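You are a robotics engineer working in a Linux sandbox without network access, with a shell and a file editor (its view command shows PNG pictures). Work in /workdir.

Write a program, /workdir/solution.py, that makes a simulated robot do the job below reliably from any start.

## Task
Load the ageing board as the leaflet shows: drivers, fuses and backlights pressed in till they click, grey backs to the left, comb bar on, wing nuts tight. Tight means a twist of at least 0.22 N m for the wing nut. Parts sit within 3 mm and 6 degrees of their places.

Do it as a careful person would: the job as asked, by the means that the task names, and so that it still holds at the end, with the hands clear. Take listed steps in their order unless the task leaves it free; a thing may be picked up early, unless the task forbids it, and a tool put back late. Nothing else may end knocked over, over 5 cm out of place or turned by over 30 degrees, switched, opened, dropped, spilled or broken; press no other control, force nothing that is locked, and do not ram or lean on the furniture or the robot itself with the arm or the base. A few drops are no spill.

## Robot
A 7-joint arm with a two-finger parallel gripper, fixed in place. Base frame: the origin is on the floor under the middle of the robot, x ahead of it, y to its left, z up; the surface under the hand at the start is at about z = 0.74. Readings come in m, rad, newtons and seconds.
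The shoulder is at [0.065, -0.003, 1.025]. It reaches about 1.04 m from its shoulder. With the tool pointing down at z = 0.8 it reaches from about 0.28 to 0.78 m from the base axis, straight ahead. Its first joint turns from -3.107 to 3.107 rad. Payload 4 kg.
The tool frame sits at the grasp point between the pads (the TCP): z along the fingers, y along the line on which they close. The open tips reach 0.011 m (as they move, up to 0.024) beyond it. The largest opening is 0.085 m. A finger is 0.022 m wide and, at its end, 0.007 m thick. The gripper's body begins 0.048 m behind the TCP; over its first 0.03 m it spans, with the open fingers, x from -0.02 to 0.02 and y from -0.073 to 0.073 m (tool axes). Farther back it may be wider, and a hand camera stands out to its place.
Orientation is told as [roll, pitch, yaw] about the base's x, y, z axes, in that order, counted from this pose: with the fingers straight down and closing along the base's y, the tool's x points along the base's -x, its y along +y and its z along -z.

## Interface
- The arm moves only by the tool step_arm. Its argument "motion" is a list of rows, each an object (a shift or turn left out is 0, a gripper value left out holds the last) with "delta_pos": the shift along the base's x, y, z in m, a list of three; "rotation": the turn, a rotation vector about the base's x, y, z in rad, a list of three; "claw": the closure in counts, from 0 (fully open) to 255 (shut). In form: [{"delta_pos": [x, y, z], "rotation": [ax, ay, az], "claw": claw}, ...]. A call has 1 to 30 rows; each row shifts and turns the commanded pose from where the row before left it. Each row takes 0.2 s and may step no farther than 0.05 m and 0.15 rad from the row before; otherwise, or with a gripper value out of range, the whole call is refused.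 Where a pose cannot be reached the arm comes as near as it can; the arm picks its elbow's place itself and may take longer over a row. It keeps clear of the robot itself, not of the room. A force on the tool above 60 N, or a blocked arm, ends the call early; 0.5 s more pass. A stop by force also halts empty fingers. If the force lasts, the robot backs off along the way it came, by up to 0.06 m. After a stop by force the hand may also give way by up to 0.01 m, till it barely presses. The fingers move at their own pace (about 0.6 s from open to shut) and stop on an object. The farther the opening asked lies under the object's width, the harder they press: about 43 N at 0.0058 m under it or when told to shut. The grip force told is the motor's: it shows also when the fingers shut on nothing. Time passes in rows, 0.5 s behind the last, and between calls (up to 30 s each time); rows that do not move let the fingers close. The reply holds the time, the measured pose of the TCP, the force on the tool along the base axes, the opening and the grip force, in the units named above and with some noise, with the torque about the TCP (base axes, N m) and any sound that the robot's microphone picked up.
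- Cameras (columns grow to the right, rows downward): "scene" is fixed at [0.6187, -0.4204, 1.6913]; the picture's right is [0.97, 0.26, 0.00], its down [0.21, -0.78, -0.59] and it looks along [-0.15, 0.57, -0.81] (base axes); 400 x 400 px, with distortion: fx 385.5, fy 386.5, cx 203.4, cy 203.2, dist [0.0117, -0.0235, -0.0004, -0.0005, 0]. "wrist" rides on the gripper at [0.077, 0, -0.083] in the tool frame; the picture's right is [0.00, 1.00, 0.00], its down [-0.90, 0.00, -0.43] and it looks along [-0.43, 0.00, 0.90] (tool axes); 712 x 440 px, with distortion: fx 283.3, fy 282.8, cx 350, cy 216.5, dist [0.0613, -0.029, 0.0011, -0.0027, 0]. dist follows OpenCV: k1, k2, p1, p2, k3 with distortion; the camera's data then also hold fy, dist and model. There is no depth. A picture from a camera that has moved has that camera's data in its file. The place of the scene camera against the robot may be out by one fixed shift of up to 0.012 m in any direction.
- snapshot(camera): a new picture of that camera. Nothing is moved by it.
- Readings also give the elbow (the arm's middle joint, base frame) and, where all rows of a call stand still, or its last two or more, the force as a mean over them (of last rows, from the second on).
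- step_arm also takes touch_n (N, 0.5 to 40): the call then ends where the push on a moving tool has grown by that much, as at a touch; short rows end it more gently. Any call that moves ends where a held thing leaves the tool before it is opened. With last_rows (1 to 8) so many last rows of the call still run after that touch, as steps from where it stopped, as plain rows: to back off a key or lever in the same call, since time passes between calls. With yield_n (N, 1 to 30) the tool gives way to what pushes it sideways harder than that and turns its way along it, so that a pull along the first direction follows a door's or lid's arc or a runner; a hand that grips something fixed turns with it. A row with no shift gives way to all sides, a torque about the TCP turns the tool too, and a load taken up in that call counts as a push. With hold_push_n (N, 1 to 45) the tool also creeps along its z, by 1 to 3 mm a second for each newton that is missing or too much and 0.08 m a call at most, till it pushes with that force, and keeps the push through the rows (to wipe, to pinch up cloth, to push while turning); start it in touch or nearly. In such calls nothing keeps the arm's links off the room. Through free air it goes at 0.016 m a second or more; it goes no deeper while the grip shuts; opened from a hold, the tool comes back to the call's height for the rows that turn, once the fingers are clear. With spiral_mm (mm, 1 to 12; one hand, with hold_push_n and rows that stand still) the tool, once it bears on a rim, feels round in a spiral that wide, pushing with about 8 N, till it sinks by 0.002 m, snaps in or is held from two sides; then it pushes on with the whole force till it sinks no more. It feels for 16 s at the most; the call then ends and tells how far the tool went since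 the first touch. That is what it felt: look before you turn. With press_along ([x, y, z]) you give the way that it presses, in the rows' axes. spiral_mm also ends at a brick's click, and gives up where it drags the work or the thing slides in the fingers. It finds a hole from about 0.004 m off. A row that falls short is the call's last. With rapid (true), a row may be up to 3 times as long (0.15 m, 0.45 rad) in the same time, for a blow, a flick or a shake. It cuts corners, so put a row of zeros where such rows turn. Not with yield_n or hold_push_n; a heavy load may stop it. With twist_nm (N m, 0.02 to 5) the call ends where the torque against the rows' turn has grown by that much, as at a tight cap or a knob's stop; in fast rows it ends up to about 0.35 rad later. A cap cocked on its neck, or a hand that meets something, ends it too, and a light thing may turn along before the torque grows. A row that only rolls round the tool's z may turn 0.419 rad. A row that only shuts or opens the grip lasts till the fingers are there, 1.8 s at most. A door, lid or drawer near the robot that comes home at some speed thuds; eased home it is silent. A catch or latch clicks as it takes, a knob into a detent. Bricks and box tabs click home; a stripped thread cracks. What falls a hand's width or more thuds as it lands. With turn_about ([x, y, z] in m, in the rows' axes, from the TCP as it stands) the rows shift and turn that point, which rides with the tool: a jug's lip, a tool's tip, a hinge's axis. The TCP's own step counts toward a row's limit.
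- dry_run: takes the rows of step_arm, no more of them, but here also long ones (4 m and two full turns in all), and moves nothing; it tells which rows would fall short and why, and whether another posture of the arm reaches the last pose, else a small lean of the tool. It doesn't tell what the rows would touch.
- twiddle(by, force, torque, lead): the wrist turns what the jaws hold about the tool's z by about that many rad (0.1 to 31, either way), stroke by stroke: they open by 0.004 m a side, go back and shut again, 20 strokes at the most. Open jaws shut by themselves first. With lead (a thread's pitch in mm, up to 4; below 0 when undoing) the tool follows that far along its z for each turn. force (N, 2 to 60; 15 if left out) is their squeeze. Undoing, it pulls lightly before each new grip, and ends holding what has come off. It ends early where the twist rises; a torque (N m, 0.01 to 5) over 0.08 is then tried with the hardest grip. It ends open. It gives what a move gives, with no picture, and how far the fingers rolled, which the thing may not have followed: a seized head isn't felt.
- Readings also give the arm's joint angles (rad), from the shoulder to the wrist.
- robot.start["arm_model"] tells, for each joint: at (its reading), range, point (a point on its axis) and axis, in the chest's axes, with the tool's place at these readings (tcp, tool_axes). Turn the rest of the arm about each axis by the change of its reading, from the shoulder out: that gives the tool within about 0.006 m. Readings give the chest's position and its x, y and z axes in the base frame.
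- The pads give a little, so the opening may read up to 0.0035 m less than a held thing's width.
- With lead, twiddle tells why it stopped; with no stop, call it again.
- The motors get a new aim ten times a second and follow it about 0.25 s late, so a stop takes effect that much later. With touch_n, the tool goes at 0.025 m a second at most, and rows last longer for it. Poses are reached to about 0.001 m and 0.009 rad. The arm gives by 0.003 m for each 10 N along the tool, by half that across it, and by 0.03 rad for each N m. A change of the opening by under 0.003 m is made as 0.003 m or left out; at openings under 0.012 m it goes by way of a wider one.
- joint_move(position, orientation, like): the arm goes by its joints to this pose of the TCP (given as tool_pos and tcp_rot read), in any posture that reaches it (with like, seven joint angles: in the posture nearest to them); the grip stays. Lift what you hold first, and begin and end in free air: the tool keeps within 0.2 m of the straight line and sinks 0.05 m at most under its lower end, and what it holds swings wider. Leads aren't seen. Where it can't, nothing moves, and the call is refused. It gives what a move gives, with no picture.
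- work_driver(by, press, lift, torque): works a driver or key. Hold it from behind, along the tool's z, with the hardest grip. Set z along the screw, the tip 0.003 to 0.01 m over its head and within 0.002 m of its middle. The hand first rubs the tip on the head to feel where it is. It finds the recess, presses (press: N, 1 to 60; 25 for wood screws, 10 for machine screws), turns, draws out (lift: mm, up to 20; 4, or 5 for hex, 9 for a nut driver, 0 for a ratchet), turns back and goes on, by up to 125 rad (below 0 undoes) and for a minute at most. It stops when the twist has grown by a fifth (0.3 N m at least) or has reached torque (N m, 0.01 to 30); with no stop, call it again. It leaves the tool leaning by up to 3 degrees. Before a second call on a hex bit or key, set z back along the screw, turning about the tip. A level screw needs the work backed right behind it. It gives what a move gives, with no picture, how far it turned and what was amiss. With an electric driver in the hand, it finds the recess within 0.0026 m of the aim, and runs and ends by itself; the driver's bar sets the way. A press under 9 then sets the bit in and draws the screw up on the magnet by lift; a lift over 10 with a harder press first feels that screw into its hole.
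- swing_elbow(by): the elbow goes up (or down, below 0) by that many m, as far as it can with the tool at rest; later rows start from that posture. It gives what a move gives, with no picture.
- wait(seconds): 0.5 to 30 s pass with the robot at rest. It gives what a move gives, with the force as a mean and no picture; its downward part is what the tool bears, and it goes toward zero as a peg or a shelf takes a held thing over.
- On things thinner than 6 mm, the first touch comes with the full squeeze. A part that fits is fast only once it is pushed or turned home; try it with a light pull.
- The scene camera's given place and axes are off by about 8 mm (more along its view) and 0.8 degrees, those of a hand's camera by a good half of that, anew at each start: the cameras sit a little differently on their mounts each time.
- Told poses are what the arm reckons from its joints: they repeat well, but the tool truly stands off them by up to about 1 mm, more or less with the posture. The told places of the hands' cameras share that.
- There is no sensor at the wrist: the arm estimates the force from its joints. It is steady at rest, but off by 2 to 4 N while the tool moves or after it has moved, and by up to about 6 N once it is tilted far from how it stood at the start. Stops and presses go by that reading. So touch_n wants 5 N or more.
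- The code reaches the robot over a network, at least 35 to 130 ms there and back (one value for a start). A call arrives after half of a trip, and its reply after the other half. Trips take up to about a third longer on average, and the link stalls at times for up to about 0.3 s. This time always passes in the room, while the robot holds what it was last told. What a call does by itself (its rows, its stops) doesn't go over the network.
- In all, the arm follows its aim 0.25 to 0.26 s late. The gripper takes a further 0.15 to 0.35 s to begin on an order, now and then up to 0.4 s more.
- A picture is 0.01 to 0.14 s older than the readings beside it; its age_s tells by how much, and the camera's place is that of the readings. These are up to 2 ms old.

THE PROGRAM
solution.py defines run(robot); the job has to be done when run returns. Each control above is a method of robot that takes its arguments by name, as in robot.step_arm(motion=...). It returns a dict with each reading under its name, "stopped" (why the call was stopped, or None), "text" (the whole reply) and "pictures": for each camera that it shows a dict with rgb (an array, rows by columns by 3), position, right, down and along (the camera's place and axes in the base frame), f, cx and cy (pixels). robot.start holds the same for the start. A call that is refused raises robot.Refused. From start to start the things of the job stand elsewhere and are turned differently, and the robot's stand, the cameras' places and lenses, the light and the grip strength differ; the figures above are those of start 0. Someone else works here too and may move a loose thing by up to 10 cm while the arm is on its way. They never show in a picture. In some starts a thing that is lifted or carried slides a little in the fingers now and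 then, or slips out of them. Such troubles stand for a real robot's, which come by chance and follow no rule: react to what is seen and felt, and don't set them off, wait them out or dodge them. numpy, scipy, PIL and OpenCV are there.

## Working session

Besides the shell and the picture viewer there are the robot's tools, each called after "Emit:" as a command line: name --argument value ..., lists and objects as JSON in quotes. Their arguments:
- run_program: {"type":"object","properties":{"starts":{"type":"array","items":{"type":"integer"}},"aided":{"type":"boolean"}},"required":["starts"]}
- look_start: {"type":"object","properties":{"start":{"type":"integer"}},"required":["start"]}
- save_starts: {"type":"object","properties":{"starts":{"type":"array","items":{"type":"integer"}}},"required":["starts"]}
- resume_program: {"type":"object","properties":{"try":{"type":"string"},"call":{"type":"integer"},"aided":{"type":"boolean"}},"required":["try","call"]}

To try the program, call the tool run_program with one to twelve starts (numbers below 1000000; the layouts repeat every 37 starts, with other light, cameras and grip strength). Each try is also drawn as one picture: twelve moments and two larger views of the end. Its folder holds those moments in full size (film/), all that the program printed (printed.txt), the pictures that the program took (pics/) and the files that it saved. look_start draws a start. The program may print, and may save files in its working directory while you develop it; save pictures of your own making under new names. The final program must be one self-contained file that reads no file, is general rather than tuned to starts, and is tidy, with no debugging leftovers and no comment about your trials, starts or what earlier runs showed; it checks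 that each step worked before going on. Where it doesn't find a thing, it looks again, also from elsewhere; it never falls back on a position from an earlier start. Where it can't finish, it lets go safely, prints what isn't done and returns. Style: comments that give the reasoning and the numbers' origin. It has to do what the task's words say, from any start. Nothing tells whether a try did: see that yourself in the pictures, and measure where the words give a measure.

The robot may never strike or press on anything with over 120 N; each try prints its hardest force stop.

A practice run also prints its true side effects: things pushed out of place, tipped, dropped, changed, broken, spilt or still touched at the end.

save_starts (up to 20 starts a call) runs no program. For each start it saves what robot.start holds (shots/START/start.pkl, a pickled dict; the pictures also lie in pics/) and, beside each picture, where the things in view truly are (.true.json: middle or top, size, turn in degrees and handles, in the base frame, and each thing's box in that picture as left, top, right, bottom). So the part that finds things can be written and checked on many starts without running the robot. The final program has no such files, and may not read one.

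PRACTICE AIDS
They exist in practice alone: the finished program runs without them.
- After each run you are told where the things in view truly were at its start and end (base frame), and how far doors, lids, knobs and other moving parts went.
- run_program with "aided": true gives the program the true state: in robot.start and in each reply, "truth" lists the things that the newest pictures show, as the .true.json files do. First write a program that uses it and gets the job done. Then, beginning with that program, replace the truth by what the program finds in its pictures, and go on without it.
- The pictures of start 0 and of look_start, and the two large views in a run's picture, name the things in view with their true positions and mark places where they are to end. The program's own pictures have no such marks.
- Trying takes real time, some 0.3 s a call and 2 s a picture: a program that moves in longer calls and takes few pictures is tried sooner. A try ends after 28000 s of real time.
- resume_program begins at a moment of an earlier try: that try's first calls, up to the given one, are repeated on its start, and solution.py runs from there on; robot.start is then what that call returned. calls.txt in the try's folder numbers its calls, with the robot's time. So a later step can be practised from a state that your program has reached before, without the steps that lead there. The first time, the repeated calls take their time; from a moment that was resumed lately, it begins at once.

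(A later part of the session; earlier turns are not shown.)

```bash
cd /workdir && cat src/10_geom.py src/20_fit.py
```

```text
import functools
import itertools
from collections import namedtuple

import cv2
import numpy as np
from scipy.spatial import ConvexHull
from scipy.spatial.transform import Rotation

MM = 1e-3
DEG = np.pi / 180
EX, EY, UP = np.eye(3)


class Trouble(Exception):
    """A step did not come out as it should."""


class Lost(Trouble):
    """A part is not where it should be. `place` is where it was last known to be."""

    def __init__(self, part, place):
        super().__init__(f"the {part.kind.name} is not where it should be")
        self.place = place


# ---------------------------------------------------------------- geometry

def turn(vector):
    """The rotation matrix of a rotation vector."""
    return cv2.Rodrigues(np.asarray(vector, float))[0]


def turn_between(a, b):
    """The rotation vector (base axes) that takes orientation a to orientation b."""
    return Rotation.from_matrix(b @ a.T).as_rotvec()


def turn_onto(a, b):
    """The smallest rotation vector that takes direction a to direction b."""
    across = np.cross(a, b)
    return unit(across) * np.arctan2(np.linalg.norm(across), a @ b)


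def unit(v):
    return np.asarray(v, float) / (np.linalg.norm(v) + 1e-12)


def level(v):
    """The horizontal unit vector under v."""
    return unit([v[0], v[1], 0.0])


def heading(angle):
    return np.array([np.cos(angle), np.sin(angle), 0.0])


def bearing(v):
    return float(np.arctan2(v[1], v[0]))


def span(v):
    """The horizontal length of v, or of each row of v."""
    return np.linalg.norm(np.asarray(v)[..., :2], axis=-1)


def wrap(angle):
    return (angle + np.pi) % (2 * np.pi) - np.pi


def mm(*lengths):
    return np.array(lengths, float) * MM


class Pose:
    """A rigid frame: origin p and axes R (columns). pose(x) maps points out of the frame."""

    def __init__(self, p=(0, 0, 0), R=np.eye(3)):
        self.p, self.R = np.array(p, float), np.array(R, float)
        self.x, self.y, self.z = self.R.T

    def __call__(self, points):
        return np.asarray(points, float) @ self.R.T + self.p

    def __matmul__(self, other):
        return Pose(self(other.p), self.R @ other.R)

    def inv(self):
        return Pose(-self.R.T @ self.p, self.R.T)

    def shifted(self, d):
        return Pose(self.p + d, self.R)

    def raised(self, height):
        return self.shifted(UP * height)

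    def nudged(self, x):
        """Shifted by x[:3] and turned by x[3:6] about its origin, both in the outer axes."""
        return Pose(self.p + x[:3], turn(x[3:6]) @ self.R)

    def turned(self, vector, about):
        R = turn(vector)
        return Pose(about + R @ (self.p - about), R @ self.R)

    @property
    def tilt(self):
        return np.arccos(np.clip(self.z[2], -1, 1))


def flat_pose(p, yaw=0.0):
    return Pose(p, turn(UP * yaw))


def pose_with(R, local, point):
    """The pose with axes R whose own point `local` lies at `point`."""
    return Pose(point - R @ local, R)


def box(xs, ys, zs):
    """The corners of a box whose limits are given in mm."""
    return mm(*itertools.product(xs, ys, zs))


def rod(x, y, zs, radius):
    """The corners of an upright 24-sided prism that stands for a cylinder (mm)."""
    return mm(*[(x + radius * np.cos(a), y + radius * np.sin(a), z) for z in zs for a in np.arange(24) * np.pi / 12])


class Boxes:
    """Oriented boxes, as arrays of their middles, axes and half sizes."""

    def __init__(self, p, R, half):
        self.p, self.R, self.half = p, R, half

    @staticmethod
    def around(*solids):
        """One box along the frame's axes round each list of corners."""
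        low, high = (np.array([f(s, axis=0) for s in solids]).reshape(-1, 3) for f in (np.min, np.max))
        return Boxes((low + high) / 2, np.tile(np.eye(3), (len(solids), 1, 1)), (high - low) / 2)

    @staticmethod
    def join(sets):
        sets = [Boxes.around(), *sets]
        return Boxes(*(np.concatenate([getattr(s, name) for s in sets]) for name in ("p", "R", "half")))

    def __add__(self, other):
        return Boxes.join([self, other])

    def __getitem__(self, index):
        return Boxes(self.p[index], self.R[index], self.half[index])

    def at(self, pose):
        return Boxes(pose(self.p), pose.R @ self.R, self.half)

    def grown(self, margin):
        return Boxes(self.p, self.R, self.half + margin)

    def extent(self):
        """Half sizes along the outer axes."""
        return np.einsum("nij,nj->ni", np.abs(self.R), self.half)

    def corners(self):
        signs = np.array(list(itertools.product((-1, 1), repeat=3)))
        return self.p[:, None] + np.einsum("nij,nkj->nki", self.R, signs * self.half[:, None])

    def planes(self):
        """For each box six rows (normal, offset); inside, normal . point + offset < 0 for all."""
        normals = np.concatenate([self.R, -self.R], axis=2).transpose(0, 2, 1)
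        offsets = -np.einsum("nki,ni->nk", normals, self.p) - np.tile(self.half, 2)
        return list(np.concatenate([normals, offsets[..., None]], axis=2))

    def holds(self, points):
        local = np.einsum("nij,mni->mnj", self.R, points[:, None] - self.p)
        return (np.abs(local) < self.half).all(2).any(1)

    def meets(self, other):
        """Whether any two boxes of the two sets overlap (separating axis test)."""
        i, j = np.nonzero((np.abs(self.p[:, None] - other.p) < self.extent()[:, None] + other.extent()).all(2))
        A, B = self.R[i].transpose(0, 2, 1), other.R[j].transpose(0, 2, 1)
        axes = np.concatenate([A, B, np.cross(A[:, :, None], B[:, None]).reshape(-1, 9, 3)], axis=1)
        apart = np.abs(axes @ (self.p[i] - other.p[j])[..., None])
        room = np.abs(axes @ self.R[i]) @ self.half[i, :, None] + np.abs(axes @ other.R[j]) @ other.half[j, :, None]
        return bool((apart <= room + 1e-9).all(1).any())


# ---------------------------------------------------------------- pictures and model fitting

class View:
    """One picture, freed of lens distortion, with its camera and the hand's boxes at that time."""

    def __init__(self, picture, hand, gain, mount):
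        self.f = np.array([picture["f"], picture.get("fy", picture["f"])], float)
        self.c = np.array([picture["cx"], picture["cy"]], float)
        rgb = np.asarray(picture["rgb"], np.float32)[:, :, :3] * np.float32(gain)
        self.shape = rgb.shape[:2]
        K = np.array([[self.f[0], 0, self.c[0]], [0, self.f[1], self.c[1]], [0, 0, 1]])
        maps = cv2.initUndistortRectifyMap(K, np.array(picture.get("dist", np.zeros(5)), float), None, K,
                                           self.shape[::-1], cv2.CV_32FC1)
        self.rgb = cv2.GaussianBlur(cv2.remap(rgb, *maps, cv2.INTER_CUBIC, borderMode=cv2.BORDER_REPLICATE),
                                    (0, 0), 0.6)
        self.filled = cv2.remap(np.ones(self.shape, np.uint8), *maps, cv2.INTER_NEAREST)
        axes = np.column_stack([picture["right"], picture["down"], picture["along"]])
        self.told = Pose(picture["position"], Rotation.from_matrix(axes).as_matrix())
        self.pose, self.hand = self.told @ mount, hand

    def lens(self, points):
        """Pixels of points in the camera's frame."""
        return points[..., :2] / np.maximum(points[..., 2:], 1e-3) * self.f + self.c

    def pixels(self, points):
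        return self.lens(self.pose.inv()(points))

    def sample(self, px, image, how=cv2.INTER_LINEAR):
        """The image's values at a table of pixels; 0 outside the picture."""
        px = np.clip(px, -9, 9999).astype(np.float32)
        return cv2.remap(image, px[..., 0], px[..., 1], how)

    def sees(self, px):
        return self.sample(px[None], self.filled, cv2.INTER_NEAREST)[0] > 0

    def paint(self, image, solids, value, rim=0):
        """Fills the outline of each convex solid with `value`, and 2 px either side of it with `rim`."""
        for corners in solids:
            seen = self.pose.inv()(corners)
            front, back = seen[seen[:, 2] > 0.01], seen[seen[:, 2] <= 0.01]
            if len(front):
                cuts = [a + (b - a) * (a[2] - 0.01) / (a[2] - b[2]) for a in front for b in back]
                hull = cv2.convexHull(np.rint(self.lens(np.vstack([front, *cuts]))).astype(np.int32))
                cv2.fillConvexPoly(image, hull, value)
                cv2.polylines(image, [hull], True, rim, 4)


# What tells a solid from its surroundings: weights on red, green and blue whose sum is higher
# inside. ANY takes whatever change of colour is the strongest, LINE a thin bright line.
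DARK, GREENER, REDDER = np.array([[-0.25, -0.5, -0.25], [-0.5, 1, -0.5], [1, -1, 0]])
PALER, LINE, ANY = np.array([[0.6, 0.2, 0.2], [0.4, 0.3, 0.3], [0, 0, 0]])


class Model:
    """The edges of a thing, made from convex solids given as (corners, contrast)."""

    def __init__(self, solids):
        edges, self.planes = [], []
        for corners, contrast in solids:
            hull = ConvexHull(corners)
            normals = hull.equations[:, :3]
            # Shrunk a little, so that a solid does not hide its own edges.
            self.planes.append(np.unique(hull.equations.round(6), axis=0) + [0, 0, 0, 0.15 * MM])
            for face, k in np.ndindex(*hull.neighbors.shape):
                other = hull.neighbors[face, k]
                if face < other and normals[face] @ normals[other] < 0.999:
                    a, b = corners[np.delete(hull.simplices[face], k)]
                    if (b - a) @ np.cross(normals[face], normals[other]) < 0:
                        a, b = b, a         # anticlockwise round the first face
                    edges.append((a, b - a, normals[face], normals[other], contrast))
        self.start, self.run, self.first, self.second, self.contrast = map(np.array, zip(*edges))
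        # Sharp edges between two faces in view show too, but with no known sign.
        self.crease = ((self.first * self.second).sum(1) < 0.3) & ~self.contrast.any(1)

    def outline(self, view, pose, screens, spacing):
        """Points on the edges that the view shows, with their directions and contrasts."""
        eye = pose.inv()(view.pose.p)
        first, second = (((eye - self.start) * normals).sum(1) > 0 for normals in (self.first, self.second))
        shown = np.nonzero((first != second) | (first & self.crease))[0]
        sight = self.start[shown] + self.run[shown] / 2 - eye
        lengths = np.linalg.norm(np.cross(self.run[shown], sight), axis=1) / (sight ** 2).sum(1) * view.f[0]
        ends = np.cumsum(lengths)
        at = np.arange(spacing / 2, ends[-1], spacing)
        k = np.searchsorted(ends, at)
        share, edge = 1 - (ends[k] - at) / lengths[k], shown[k]
        points = self.start[edge] + share[:, None] * self.run[edge]
        # Blur rounds a corner, so the last 1.5 px of a long edge are left out.
        keep = (np.minimum(share, 1 - share) * lengths[k] > 1.5) | (lengths[k] < 8)
        keep &= ~blocked(eye, points, self.planes)
        keep &= ~blocked(view.pose.p, pose(points), (view.hand + screens).planes())
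        run = self.run[edge] * np.where(first[edge], 1, -1)[:, None]
        return points[keep], run[keep], self.contrast[edge[keep]]


def blocked(eye, points, solids):
    """Which points are hidden from the eye by convex solids, each given by its planes."""
    if not solids:
        return np.zeros(len(points), bool)
    planes, starts = np.vstack(solids), np.cumsum([0] + [len(s) for s in solids[:-1]])
    rate = (points - eye) @ planes[:, :3].T + 1e-12
    cut = -(planes[:, :3] @ eye + planes[:, 3]) / rate
    enters = np.maximum.reduceat(np.where(rate < 0, cut, -np.inf), starts, axis=1)
    leaves = np.minimum.reduceat(np.where(rate > 0, cut, np.inf), starts, axis=1)
    return ((enters < leaves) & (enters > 0) & (enters < 1)).any(1)


def find_edges(view, model, pose, screens, reach, spacing):
    """Looks up to `reach` px across the model's outline for the edge that belongs there.

    Returns the outline points where one was found, with their normals and the edges' pixels,
    and the number of outline points in view.
    """
    points, run, weights = model.outline(view, pose, screens, spacing)
    px = view.pixels(pose(points))
    along = view.pixels(pose(points + 1e-3 * run)) - px
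    along /= np.linalg.norm(along, axis=1, keepdims=True) + 1e-12
    normal = np.column_stack([-along[:, 1], along[:, 0]])
    ok = view.sees(px + (reach + 2) * normal) & view.sees(px - (reach + 2) * normal) if len(px) else []
    points, weights, px, along, normal = (a[ok] for a in (points, weights, px, along, normal))
    if not len(px):
        return (points, normal, px), 0
    steps = np.arange(-reach - 2, reach + 2.01, 0.5)
    across = px[:, None] + steps[None, :, None] * normal[:, None]
    colour = np.mean([view.sample(across + s * along[:, None], view.rgb) for s in (-1, 0, 1)], axis=0)
    drop = (colour[:, 2:-6] + colour[:, 3:-5] - colour[:, 5:-3] - colour[:, 6:-2]) / 3
    ridge = colour[:, 4:-4] - (colour[:, 1:-7] + colour[:, 7:-1]) / 2
    score = np.einsum("nsc,nc->ns", np.where((weights == LINE).all(1)[:, None, None], ridge, drop), weights)
    score = np.where(weights.any(1)[:, None], score, np.linalg.norm(drop, axis=2) / np.sqrt(2))
    steps = steps[4:-4]
    peak = np.zeros_like(score)
    peak[:, 1:-1] = score[:, 1:-1] * ((score[:, 1:-1] >= score[:, :-2]) & (score[:, 1:-1] > score[:, 2:]))
    # Of several edges the nearer one wins, unless the other is much the stronger.
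    best = np.clip(np.argmax(np.sqrt(np.maximum(peak, 0)) * (1 - 0.5 * (steps / reach) ** 2), axis=1),
                   1, len(steps) - 2)
    n = np.arange(len(px))
    before, top, after = score[n, best - 1], score[n, best], score[n, best + 1]
    offset = steps[best] + 0.25 * np.clip((before - after) / np.minimum(before - 2 * top + after, -1e-6), -1, 1)
    ok = peak[n, best] > 4      # grey levels per px; the grain stays under 3
    return (points[ok], normal[ok], (px + offset[:, None] * normal)[ok]), len(px)


def fit(views, model, place, sigma, reaches, screens=Boxes.around(), spacing=3.0):
    """Fits the numbers x of place(x, k), the model's pose for view k, to the pictures' edges.

    sigma is how far each number is expected to lie from 0; `screens` may hide the model.
    Returns x and the share of the visible outline that ends within 1 px of an edge.
    """
    sigma = np.asarray(sigma, float)
    x, share = np.zeros(len(sigma)), 0.0
    for reach in reaches:
        found = [find_edges(v, model, place(x, k), screens, reach, spacing) for k, v in enumerate(views)]

        def misses(x):
            return np.concatenate([((views[k].pixels(place(x, k)(points)) - edge) * normal).sum(1)
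                                   for k, ((points, normal, edge), _) in enumerate(found)])

        miss = misses(x)
        if len(miss) < 8:
            return x, 0.0
        slope = np.column_stack([(misses(x + d) - miss) / 0.01 for d in np.diag(sigma * 0.01)])
        step = np.zeros(len(x))
        for scale in np.geomspace(reach / 2, max(reach / 8, 0.4), 6):
            # Cauchy weights drop edges that belong to something else. Neighbouring points
            # share their errors, so each counts as if good to 1 px only.
            weight = 1 / (1 + ((miss + slope @ step) / scale) ** 2)
            step = -np.linalg.solve(slope.T @ (slope * weight[:, None]) + np.eye(len(x)),
                                    slope.T @ (miss * weight) + x / sigma)
        x = x + step * sigma
        share = (np.abs(miss + slope @ step) < 1).sum() / sum(n for _, n in found)
    return x, share


def fit_pose(views, model, guess, shift, swing, reaches, pivot=np.zeros(3), axes=np.eye(3), **options):
    """Fits a model's pose. It is expected within `shift` (mm) of the guess along the given axes,
    and within `swing` (degrees) about them, turning on the model's point `pivot`."""
    about = guess(pivot)

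    def place(x, _=None):
        return guess.turned(axes @ x[3:], about).shifted(axes @ x[:3])

    x, share = fit(views, model, place, np.concatenate([mm(*shift), np.multiply(swing, DEG)]), reaches, **options)
    return place(x), share
```

```bash
cd /workdir && cat src/30_arm.py src/40_things.py
```

```text
# ---------------------------------------------------------------- the arm

TOOL_DOWN = np.diag([-1.0, 1.0, -1.0])      # the tool's axes at roll = pitch = yaw = 0
DOWN = [0.0, 0.0, -1.0]
FULL_OPEN = 0.0853
WRIST = 0.31                                # from the TCP back to where the wrist bends (arm_model)
CAMERA = np.array([0.077, 0.0, -0.083])     # the hand camera's place in the tool frame


def tip_reach(width):
    """How far the finger tips stand beyond the TCP. The fingers swing on 57.5 mm links, which
    gives the stated 11 mm when open and 24 mm when shut."""
    return np.sqrt(0.0575 ** 2 - (width / 2 - 0.0056) ** 2) - 0.033


@functools.lru_cache(maxsize=256)
def hand_boxes(width):
    """The hand in the tool frame: pads, two steps for the slanting links behind each, the upper
    links; then the gripper's body, the wrist, the camera, and the arm's own camera housing."""
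    y, tip = width / 2 / MM, tip_reach(width) / MM
    fingers = [box((-x, x), (s * (y + inner), s * (y + outer)), (back, front)) for s in (-1, 1)
               for x, inner, outer, back, front in ((11, 0, 7.5, tip - 38, tip), (13.5, 3, 16, tip - 26, tip - 16),
                                                    (13.5, 3, 25, tip - 38, tip - 26), (20, 1, 34, -48, tip - 38))]
    return Boxes.around(*fingers, box((-20, 20), (-73, 73), (-78, -48)), box((-50, 50), (-50, 50), (-360, -76)),
                        box((40, 105), (-28, 28), (-112, -57)), box((40, 86), (-45, 45), (-190, -135)))


def hand_axes(side, lean=0.0):
    """Tool axes with the camera on the level side `side`; lean > 0 swings the fingers that way."""
    x = level(side)
    y = np.cross(-UP, x)
    return turn(y * lean) @ np.column_stack([x, y, -UP])


def stance(pose):
    """The yaw and lean of hand_axes that come nearest to the pose, and the turn left over."""
    side = level(np.cross(pose.y, -UP))
    lean = np.arctan2(pose.z @ side, -pose.z[2])
    return bearing(side), lean, hand_axes(side, lean).T @ pose.R


def sweep(a, b, step=0.03, swing=0.12):
    """Poses on the way from a to b. The wrist goes round the base on an arc, and the hand yaws
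    the way round that keeps its camera from passing the robot's side, where the last joint ends."""
    ends = []
    for pose in (a, b):
        yaw, lean, rest = stance(pose)
        wrist = pose.p - WRIST * pose.z
        ends.append([span(wrist), bearing(wrist), pose.p[2], wrap(yaw - bearing(wrist)), lean,
                     *Rotation.from_matrix(rest).as_rotvec()])

    def poses(count):
        for radius, out, z, yaw, lean, *rest in np.linspace(*ends, count + 1):
            R = hand_axes(heading(out + yaw), lean) @ turn(rest)
            yield Pose([*(radius * heading(out) + WRIST * R[:, 2])[:2], z], R)

    trial = list(poses(10))
    pace = max(max(np.linalg.norm(q.p - p.p) / step, np.linalg.norm(turn_between(p.R, q.R)) / swing)
               for p, q in zip(trial, trial[1:]))
    return list(poses(int(10 * pace) + 1))


class Kinematics:
    """The arm's joints, from the model that the robot gives at the start."""

    def __init__(self, start):
        model = start["arm_model"]
        chest = Pose(start["chest position"], np.array(start["chest axes"]).T)
        self.zero = np.array(model["at"])
        self.low, self.high = np.array(model["range"]).T
        self.points, self.axes = chest(model["point"]), np.array(model["axis"]) @ chest.R.T
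        self.tool = chest @ Pose(model["tcp"], np.array(model["tool_axes"]).T)

    def forward(self, q):
        """The tool's pose, and a point on each joint's axis with that axis."""
        R, p = np.eye(3), np.zeros(3)
        points, axes = np.empty((7, 3)), np.empty((7, 3))
        for k in range(7):
            points[k], axes[k] = R @ self.points[k] + p, R @ self.axes[k]
            R = R @ turn(self.axes[k] * (q[k] - self.zero[k]))
            p = points[k] - R @ self.points[k]
        return Pose(p, R) @ self.tool, points, axes

    def solve(self, goal, seed, margin=0.12):
        """Joint angles near `seed` that reach the goal with the elbow up, or None."""
        q = np.array(seed, float)
        low, high = self.low + margin, self.high - margin
        low[3] += 0.25          # a nearly straight elbow cannot follow small corrections
        for _ in range(40):
            tool, points, axes = self.forward(q)
            miss = np.concatenate([goal.p - tool.p, 0.3 * cv2.Rodrigues(goal.R @ tool.R.T)[0][:, 0]])
            J = np.vstack([np.cross(axes, tool.p - points).T, 0.3 * axes.T])
            over = np.clip(q, low, high) - q
            pull = np.where(over != 0, 0.3, 0.0)
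            pull[2] += 2e-5     # the third joint swings the elbow out, and is best left at 0
            want = np.where(over != 0, over, -q)
            step = np.linalg.solve(J.T @ J + np.diag(pull + 2e-4), J.T @ miss + pull * want)
            q += step * min(1, 0.4 / (np.abs(step).max() + 1e-9))
            if np.abs(step).max() < 4e-3:
                break
        ok = np.linalg.norm(miss) < 2e-3 and np.abs(over).max() < 0.03 and abs(q[2]) < 1.1
        return q if ok else None

    def posture(self, goal):
        """The elbow-up posture that reaches the goal, or None. It is found by leaning the hand
        over from straight down, so that the wrist never has to flip."""
        yaw, lean, rest = stance(goal)
        wrist = goal.p - WRIST * goal.z
        if not 0.24 < np.linalg.norm(wrist - self.points[1]) < 0.73:    # upper arm 0.42, forearm 0.314
            return None
        q = np.array([bearing(wrist), 0.5, 0, 1.5, 0, 1.1, 0])
        tool, _, axes = self.forward(q)
        q[6] = np.arctan2(np.cross(tool.x, heading(yaw)) @ axes[6], tool.x @ heading(yaw))
        for share in np.linspace(0, 1, 1 + int(np.ceil(abs(lean) / 0.2))) if abs(lean) > 0.01 else (1.0,):
            R = hand_axes(heading(yaw), share * lean) @ rest
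            q = self.solve(Pose(wrist + WRIST * R[:, 2], R), q)
            if q is None:
                return None
        return q

    def forearm(self, q):
        """A box round the arm from the elbow to the wrist."""
        elbow, wrist = self.forward(q)[1][[3, 5]]
        length = np.linalg.norm(wrist - elbow) / MM
        return Boxes.around(box((-50, 50), (-50, 50), (0, length))).at(Pose(elbow, turn(turn_onto(UP, wrist - elbow))))

    @staticmethod
    def strain(q):
        """Grows as the elbow swings out or straightens and as the wrist nears its limits."""
        return (q[2] ** 2 + 0.05 * (q[4] ** 2 + q[6] ** 2) + 2 * max(abs(q[6]) - 2.4, 0)
                + 2 * max(abs(q[5]) - 1.7, 0) + 2 * max(0.7 - q[3], 0) + 2 * max(q[3] - 2.25, 0))


class Arm:
    """Moves by poses instead of rows, and keeps the last readings and the sounds heard.

    The arm follows its commanded pose with a dead band of 1 mm and 0.009 rad. Rows are counted
    from that commanded pose, so it is tracked here as `aim`; counting from the measured pose
    would add the dead band twice.
    """

    STILL = {"delta_pos": [0.0, 0.0, 0.0]}
    GIVE = 0.46 * MM        # how far the aim lies past the tool for each newton of a downward push

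    def __init__(self, robot):
        self.robot, self.reply = robot, robot.start
        self.kinematics = Kinematics(robot.start)
        self.aim, self.sounds = self.pose, ""

    @property
    def pose(self):
        return Pose(self.reply["tool_pos"],
                    Rotation.from_euler("xyz", self.reply["tcp_rot"]).as_matrix() @ TOOL_DOWN)

    @property
    def width(self):
        return self.reply["width"]

    @property
    def force(self):
        return np.array(self.reply.get("mean force", self.reply["contact_force"]))

    def call(self, name, **arguments):
        try:
            self.reply = getattr(self.robot, name)(**arguments)
        except self.robot.Refused as refusal:
            raise Trouble(f"{name} was refused: {refusal}") from None
        self.sounds += str(self.reply.get("heard", ""))
        return self.reply["stopped"]

    def rows(self, rows, **options):
        """Runs rows in as many calls as they need. Returns why it stopped early, or None."""
        for k in range(0, len(rows), 30):
            for row in rows[k:k + 30]:
                self.aim = self.aim.nudged(row.get("delta_pos", [0.0] * 3) + row.get("rotation", [0.0] * 3))
            stopped = self.call("step_arm", motion=rows[k:k + 30], **options)
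            if stopped:
                return stopped
        return None

    def path(self, poses, step=0.048, swing=0.148):
        """Rows from the commanded pose through the given poses in straight lines."""
        rows, last = [], self.aim
        for pose in poses:
            shift, rotation = pose.p - last.p, turn_between(last.R, pose.R)
            n = int(max(np.linalg.norm(shift) / step, np.linalg.norm(rotation) / swing)) + 1
            rows += [{"delta_pos": (shift / n).tolist(), "rotation": (rotation / n).tolist()}] * n
            last = pose
        return rows

    def move(self, *poses, step=0.048, opening=None):
        """A move through free air."""
        rows = self.path(poses, step) + [self.STILL] * 3       # the arm takes a second to settle
        if opening is not None:
            rows[0] = dict(rows[0], claw=self.claw(opening))
        stopped = self.rows(rows)
        off = np.concatenate([self.pose.p - self.aim.p, turn_between(self.aim.R, self.pose.R)])
        if stopped:
            self.aim = self.pose
            raise Trouble(f"a move was stopped: {stopped}")
        # Beyond the dead band the commanded pose is not where it was thought to be.
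        if np.linalg.norm(off[:3]) > 2.5 * MM or np.linalg.norm(off[3:]) > 0.025:
            self.aim = self.pose
        else:
            self.aim = self.aim.nudged(0.2 * off)

    def lower(self, z, touch):
        """Goes straight down to the height z, or till it meets `touch` newtons. Returns by how
        much it stayed above z."""
        if self.rows(self.path([self.aim.raised(z - self.aim.p[2])], 4 * MM), touch_n=touch):
            self.aim = self.aim.raised(self.pose.p[2] - self.aim.p[2])
        return self.pose.p[2] - z

    def press(self, force, rows=(STILL,) * 5, **options):
        """Pushes straight down through the rows. A spiral leaves the aim where the tool is."""
        self.rows(list(rows), hold_push_n=force, press_along=DOWN, **options)
        base = self.pose if options else self.aim
        self.aim = base.raised(self.pose.p[2] - self.GIVE * self.force[2] - base.p[2])

    @staticmethod
    def roll_rows(angle, pace):
        n = int(abs(angle) / pace) + 1
        return [{"rotation": [0.0, 0.0, angle / n]}] * n

    def roll(self, angle, pace=0.14, **options):
        """Turns about the upright by `pace` rad a row. Returns why it stopped early, or None."""
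        stopped = self.rows(self.roll_rows(angle, pace), **options)
        if stopped:
            self.aim = Pose(self.aim.p, self.pose.R)
        return stopped

    def ease_off(self):
        """Takes the push away without pulling. Up to 4 N may be the reading's own error."""
        for _ in range(3):
            if self.force[2] > 4:
                self.rows(self.path([self.aim.raised(self.GIVE * (self.force[2] - 2))], 6 * MM) + [self.STILL] * 2)

    def joint_move(self, pose):
        angles = Rotation.from_matrix(pose.R @ TOOL_DOWN).as_euler("xyz")
        self.call("joint_move", position=pose.p.tolist(), orientation=angles.tolist(),
                  like=self.kinematics.posture(pose).tolist())
        self.aim = self.pose

    @staticmethod
    def claw(opening):
        return int(np.clip(round((FULL_OPEN - opening) * 3000), 0, 255))    # 3 counts to the mm

    def grip(self, opening):
        self.rows([{"claw": self.claw(opening)}, self.STILL])


# ---------------------------------------------------------------- the things of the job
# All sizes are in mm, measured in the hand camera's pictures by fitting these same models.
# A fixture's frame lies in the middle of its top, with x to the right and y away from the robot.

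COLOURS = ("white", "green", "orange")      # the leaflet's order
ZONES = (-78, 0, 78)
CARD_SOCKETS = [x + dx for x in ZONES for dx in (-26, 0, 26)]
STUDS = (-140, 140)
BOARD_HEIGHT, PLATE_HEIGHT = 21.5, 4        # of the tops over the table
SOCKET_HEIGHT, STUD_HEIGHT = 10, 106
PITCH = 1.25 * MM                           # of the studs' M8 thread


def centred(x, y, half_x, half_y, zs):
    return box((x - half_x, x + half_x), (y - half_y, y + half_y), zs)


class Fixture:
    """A thing that stays put: its model, the box it stands on, and the boxes of what stands on that."""

    def __init__(self, marks, base, fittings):
        self.model, self.base, self.fittings = Model(marks), Boxes.around(base), Boxes.around(*fittings)


SOCKETS = ([centred(x - 17, -37, 11.3, 3.15, (0, SOCKET_HEIGHT)) for x in ZONES]
           + [centred(x + 19, -37, 10.5, 2.85, (0, SOCKET_HEIGHT)) for x in ZONES]
           + [centred(x, 23, 4.1, 13.3, (0, SOCKET_HEIGHT)) for x in CARD_SOCKETS])
STRIPES = [centred(x, -9.1, 37, 3.1, (-0.02, 0)) for x in ZONES]
PRINT = centred(0, 0, 150, 60, (-0.02, 0))
BOARD = Fixture([(s, DARK) for s in SOCKETS] + [(PRINT, GREENER)]
                + [(centred(x, -5, 37.25, 50.9, (-0.02, 0)), LINE) for x in ZONES],
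                centred(0, 0, 159, 65, (-BOARD_HEIGHT, 0)),
                SOCKETS + [rod(x, 18, (0, STUD_HEIGHT), 4) for x in STUDS]
                + [centred(x, 0, 10, 40, (-BOARD_HEIGHT, -15)) for x in (-166, 166)])      # its feet

PLATE_TOP, RACK_TOP = centred(0, 0, 87.85, 107.3, (-PLATE_HEIGHT, 0)), centred(0, 0, 97.8, 111.8, (-PLATE_HEIGHT, 0))
FUSE_HOLDERS, TUBE_PLACES = [(x, -30.6) for x in (-55, 0, 55)], [(x, 74.4) for x in (-40, 40)]
CARD_HOLDERS = list(itertools.product((65, 0, -65), (-75, 0, 75)))
PLATE = Fixture([(PLATE_TOP, REDDER)], PLATE_TOP,
                [centred(x, y, 11.8, 3.7, (0, 10)) for x in (-55, 0, 55) for y in (18, -30.6)]
                + [rod(x, -77.5, (0, 5), 3.5) for x in (-40, 40)]                           # pegs
                + [rod(x, y, (0, 2), 4) for x in (-80, 80) for y in (-99, 99)])             # screws
RACK = Fixture([(RACK_TOP, REDDER)], RACK_TOP,
               [centred(x, y, 5.2, 22.7, (0, 24.5)) for x, y in CARD_HOLDERS]
               + [rod(x, y, (0, 2), 4) for x in (-90, 90) for y in (-104, 104)])

# The leaflet is an A3 panel that leans back by 30 degrees on a flat foot. Its frame lies on the
# table under the middle of its lower edge.
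PANEL = Boxes.around(box((-211, 211), (0, 300), (-6, 0))).at(Pose(mm(0, 0, 5), turn(EX * 60 * DEG)))
LEAFLET = Model([(PANEL.corners()[0], PALER)])
LEAFLET_BOXES = PANEL + Boxes.around(box((-211, 211), (0, 200), (0, 6)))


class Kind:
    """A kind of part. Its frame has the origin under its foot, z up as it is fitted, x its long way.

    grips: (axis to close along, width, point to hold, how far the pads may reach past that point).
    rests: the turns from upright (rotation vectors in degrees) in which it can lie on a flat top.
    twins: the number of turns about z that leave it the same.
    slant: how far from its z the hand may point when it is fitted, in degrees.
    play: how far it can lean in its holder, in degrees.
    """

    def __init__(self, name, solids, grips, rests, twins, slant, play=0.1):
        self.name, self.slant, self.play = name, slant * DEG, play
        self.model, self.boxes = Model([(s, ANY) for s in solids]), Boxes.around(*solids)
        self.corners = np.vstack(solids)
        self.middle = (self.corners.min(0) + self.corners.max(0)) / 2
        self.radius = np.linalg.norm(self.corners - self.middle, axis=1).max()
        self.grips = [(axis, width * MM, mm(*point), bite * MM) for axis, width, point, bite in grips]
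        self.rests = [turn(np.multiply(r, DEG)) for r in rests]
        self.lies = self.rests + [np.eye(3)] * ((0, 0, 0) not in rests)       # a holder keeps it upright
        self.twins = [flat_pose((0, 0, 0), a) for a in np.arange(twins) * 2 * np.pi / twins]

    def resting(self, R, point):
        """The pose with axes R that has its middle over `point` and its lowest corner level with it."""
        return pose_with(R, self.middle, point - UP * ((self.corners - self.middle) @ R[2]).min())


WING = [(8.1, 2.4), (12.15, 3.3), (18.8, 13.1), (17.6, 20.2), (12.3, 20.2), (6.9, 11.65)]
DRIVER = Kind("driver", [centred(0, 0, 11.8, 6.75, (8.1, 29.8)), centred(0, 0, 8, 0.6, (0, 8.1))],
              [(EX, 24, (0, 0, 20), 9), (EY, 14, (0, 0, 20), 9), (UP, 30, (0, 0, 15), 6)],
              [(90, 0, 0), (0, 90, 0), (180, 0, 0)], twins=2, slant=60)
FUSE = Kind("fuse", [centred(0, 0, 9.5, 2.5, (7, 20)), centred(0, 0, 7.3, 0.4, (0, 7))],
            [(EY, 5, (0, 0, 15.5), 5.5), (EX, 19, (0, 0, 14.5), 4)],
            [(90, 0, 0), (0, 90, 0), (180, 0, 0)], twins=2, slant=60, play=8)
# A backlight's grey back is on its +y side; its tab is 5 mm off the middle, so it has no twin.
CARD = Kind("backlight", [centred(0, 0, 19, 1.5, (8, 85)), centred(5, 0, 10, 0.6, (0, 8))],
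            [(EY, 3, (5, 0, 76), 7), (EX, 38, (0, 0, 76), 8)],
            [(90, 0, 0), (-90, 0, 0)], twins=1, slant=75, play=2)
TUBE = Kind("spacer tube", [rod(0, 0, (0, 82), 9)], [(EX, 18, (0, 0, 72), 8)],
            [(0, 0, 0), (90, 0, 0)], twins=12, slant=75)
BAR = Kind("comb bar", [centred(0, 0, 153, 12, (0, 14))], [(EY, 24, (0, 0, 10.5), 3.5)],
           [(0, 0, 0)], twins=2, slant=25)
NUT = Kind("wing nut", [rod(0, 0, (0, 10.4), 8)] + [mm(*[(s * x, y, z) for x, z in WING for y in (-2, 2)])
                                                     for s in (-1, 1)],
           [(EX, 37.6, (0, 0, 13.5), 8)],
           [(0, 0, 0), (90, 0, 0), (121.4, 0, 0), (180, 0, 0)], twins=2, slant=3)


class Part:
    """One part. Its pose is None while its place is not known, and while it is in the hand."""

    def __init__(self, kind, colour, pose=None):
        self.kind, self.colour, self.pose = kind, colour, pose
        self.fitted = False
        self.measured = False       # in depth, by several pictures; else its holder gave the pose

    @property
    def middle(self):
        return self.pose(self.kind.middle)


class Slot:
    """A place on the board: the pose of the part that is home there, and the height (mm) of the
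    socket or stud at which the part's foot first meets it."""

    def __init__(self, name, kind, colour, place, mouth, yaw=0.0):
        self.name, self.kind, self.colour = name, kind, colour
        self.pose, self.depth = flat_pose(mm(*place), yaw), (mouth - place[2]) * MM


def leaflet_steps(zone_colours):
    """The slots in the leaflet's order. In each zone the driver is on the left and the fuse on the
    right; a backlight turned by 90 degrees has its grey back to the left."""
    zones = [(colour, ZONES[zone_colours.index(colour)]) for colour in COLOURS]
    ends = list(zip(("left", "right"), STUDS))
    return ([Slot(f"{c} driver", DRIVER, c, (x - 17, -38, 2), SOCKET_HEIGHT) for c, x in zones]
            + [Slot(f"fuse of the {c} zone", FUSE, "purple", (x + 19, -38, 3), SOCKET_HEIGHT) for c, x in zones]
            + [Slot(f"{c} backlight {k + 1}", CARD, c, (x + 26 * (k - 1), 18, 2), SOCKET_HEIGHT, 90 * DEG)
               for c, x in zones for k in range(3)]
            + [Slot(f"{end} spacer tube", TUBE, "white", (x, 18, 0), STUD_HEIGHT) for end, x in ends]
            + [Slot("comb bar", BAR, "blue", (0, 18, 82), STUD_HEIGHT)]
            + [Slot(f"{end} wing nut", NUT, "white", (x, 18, 96), STUD_HEIGHT) for end, x in ends])
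```

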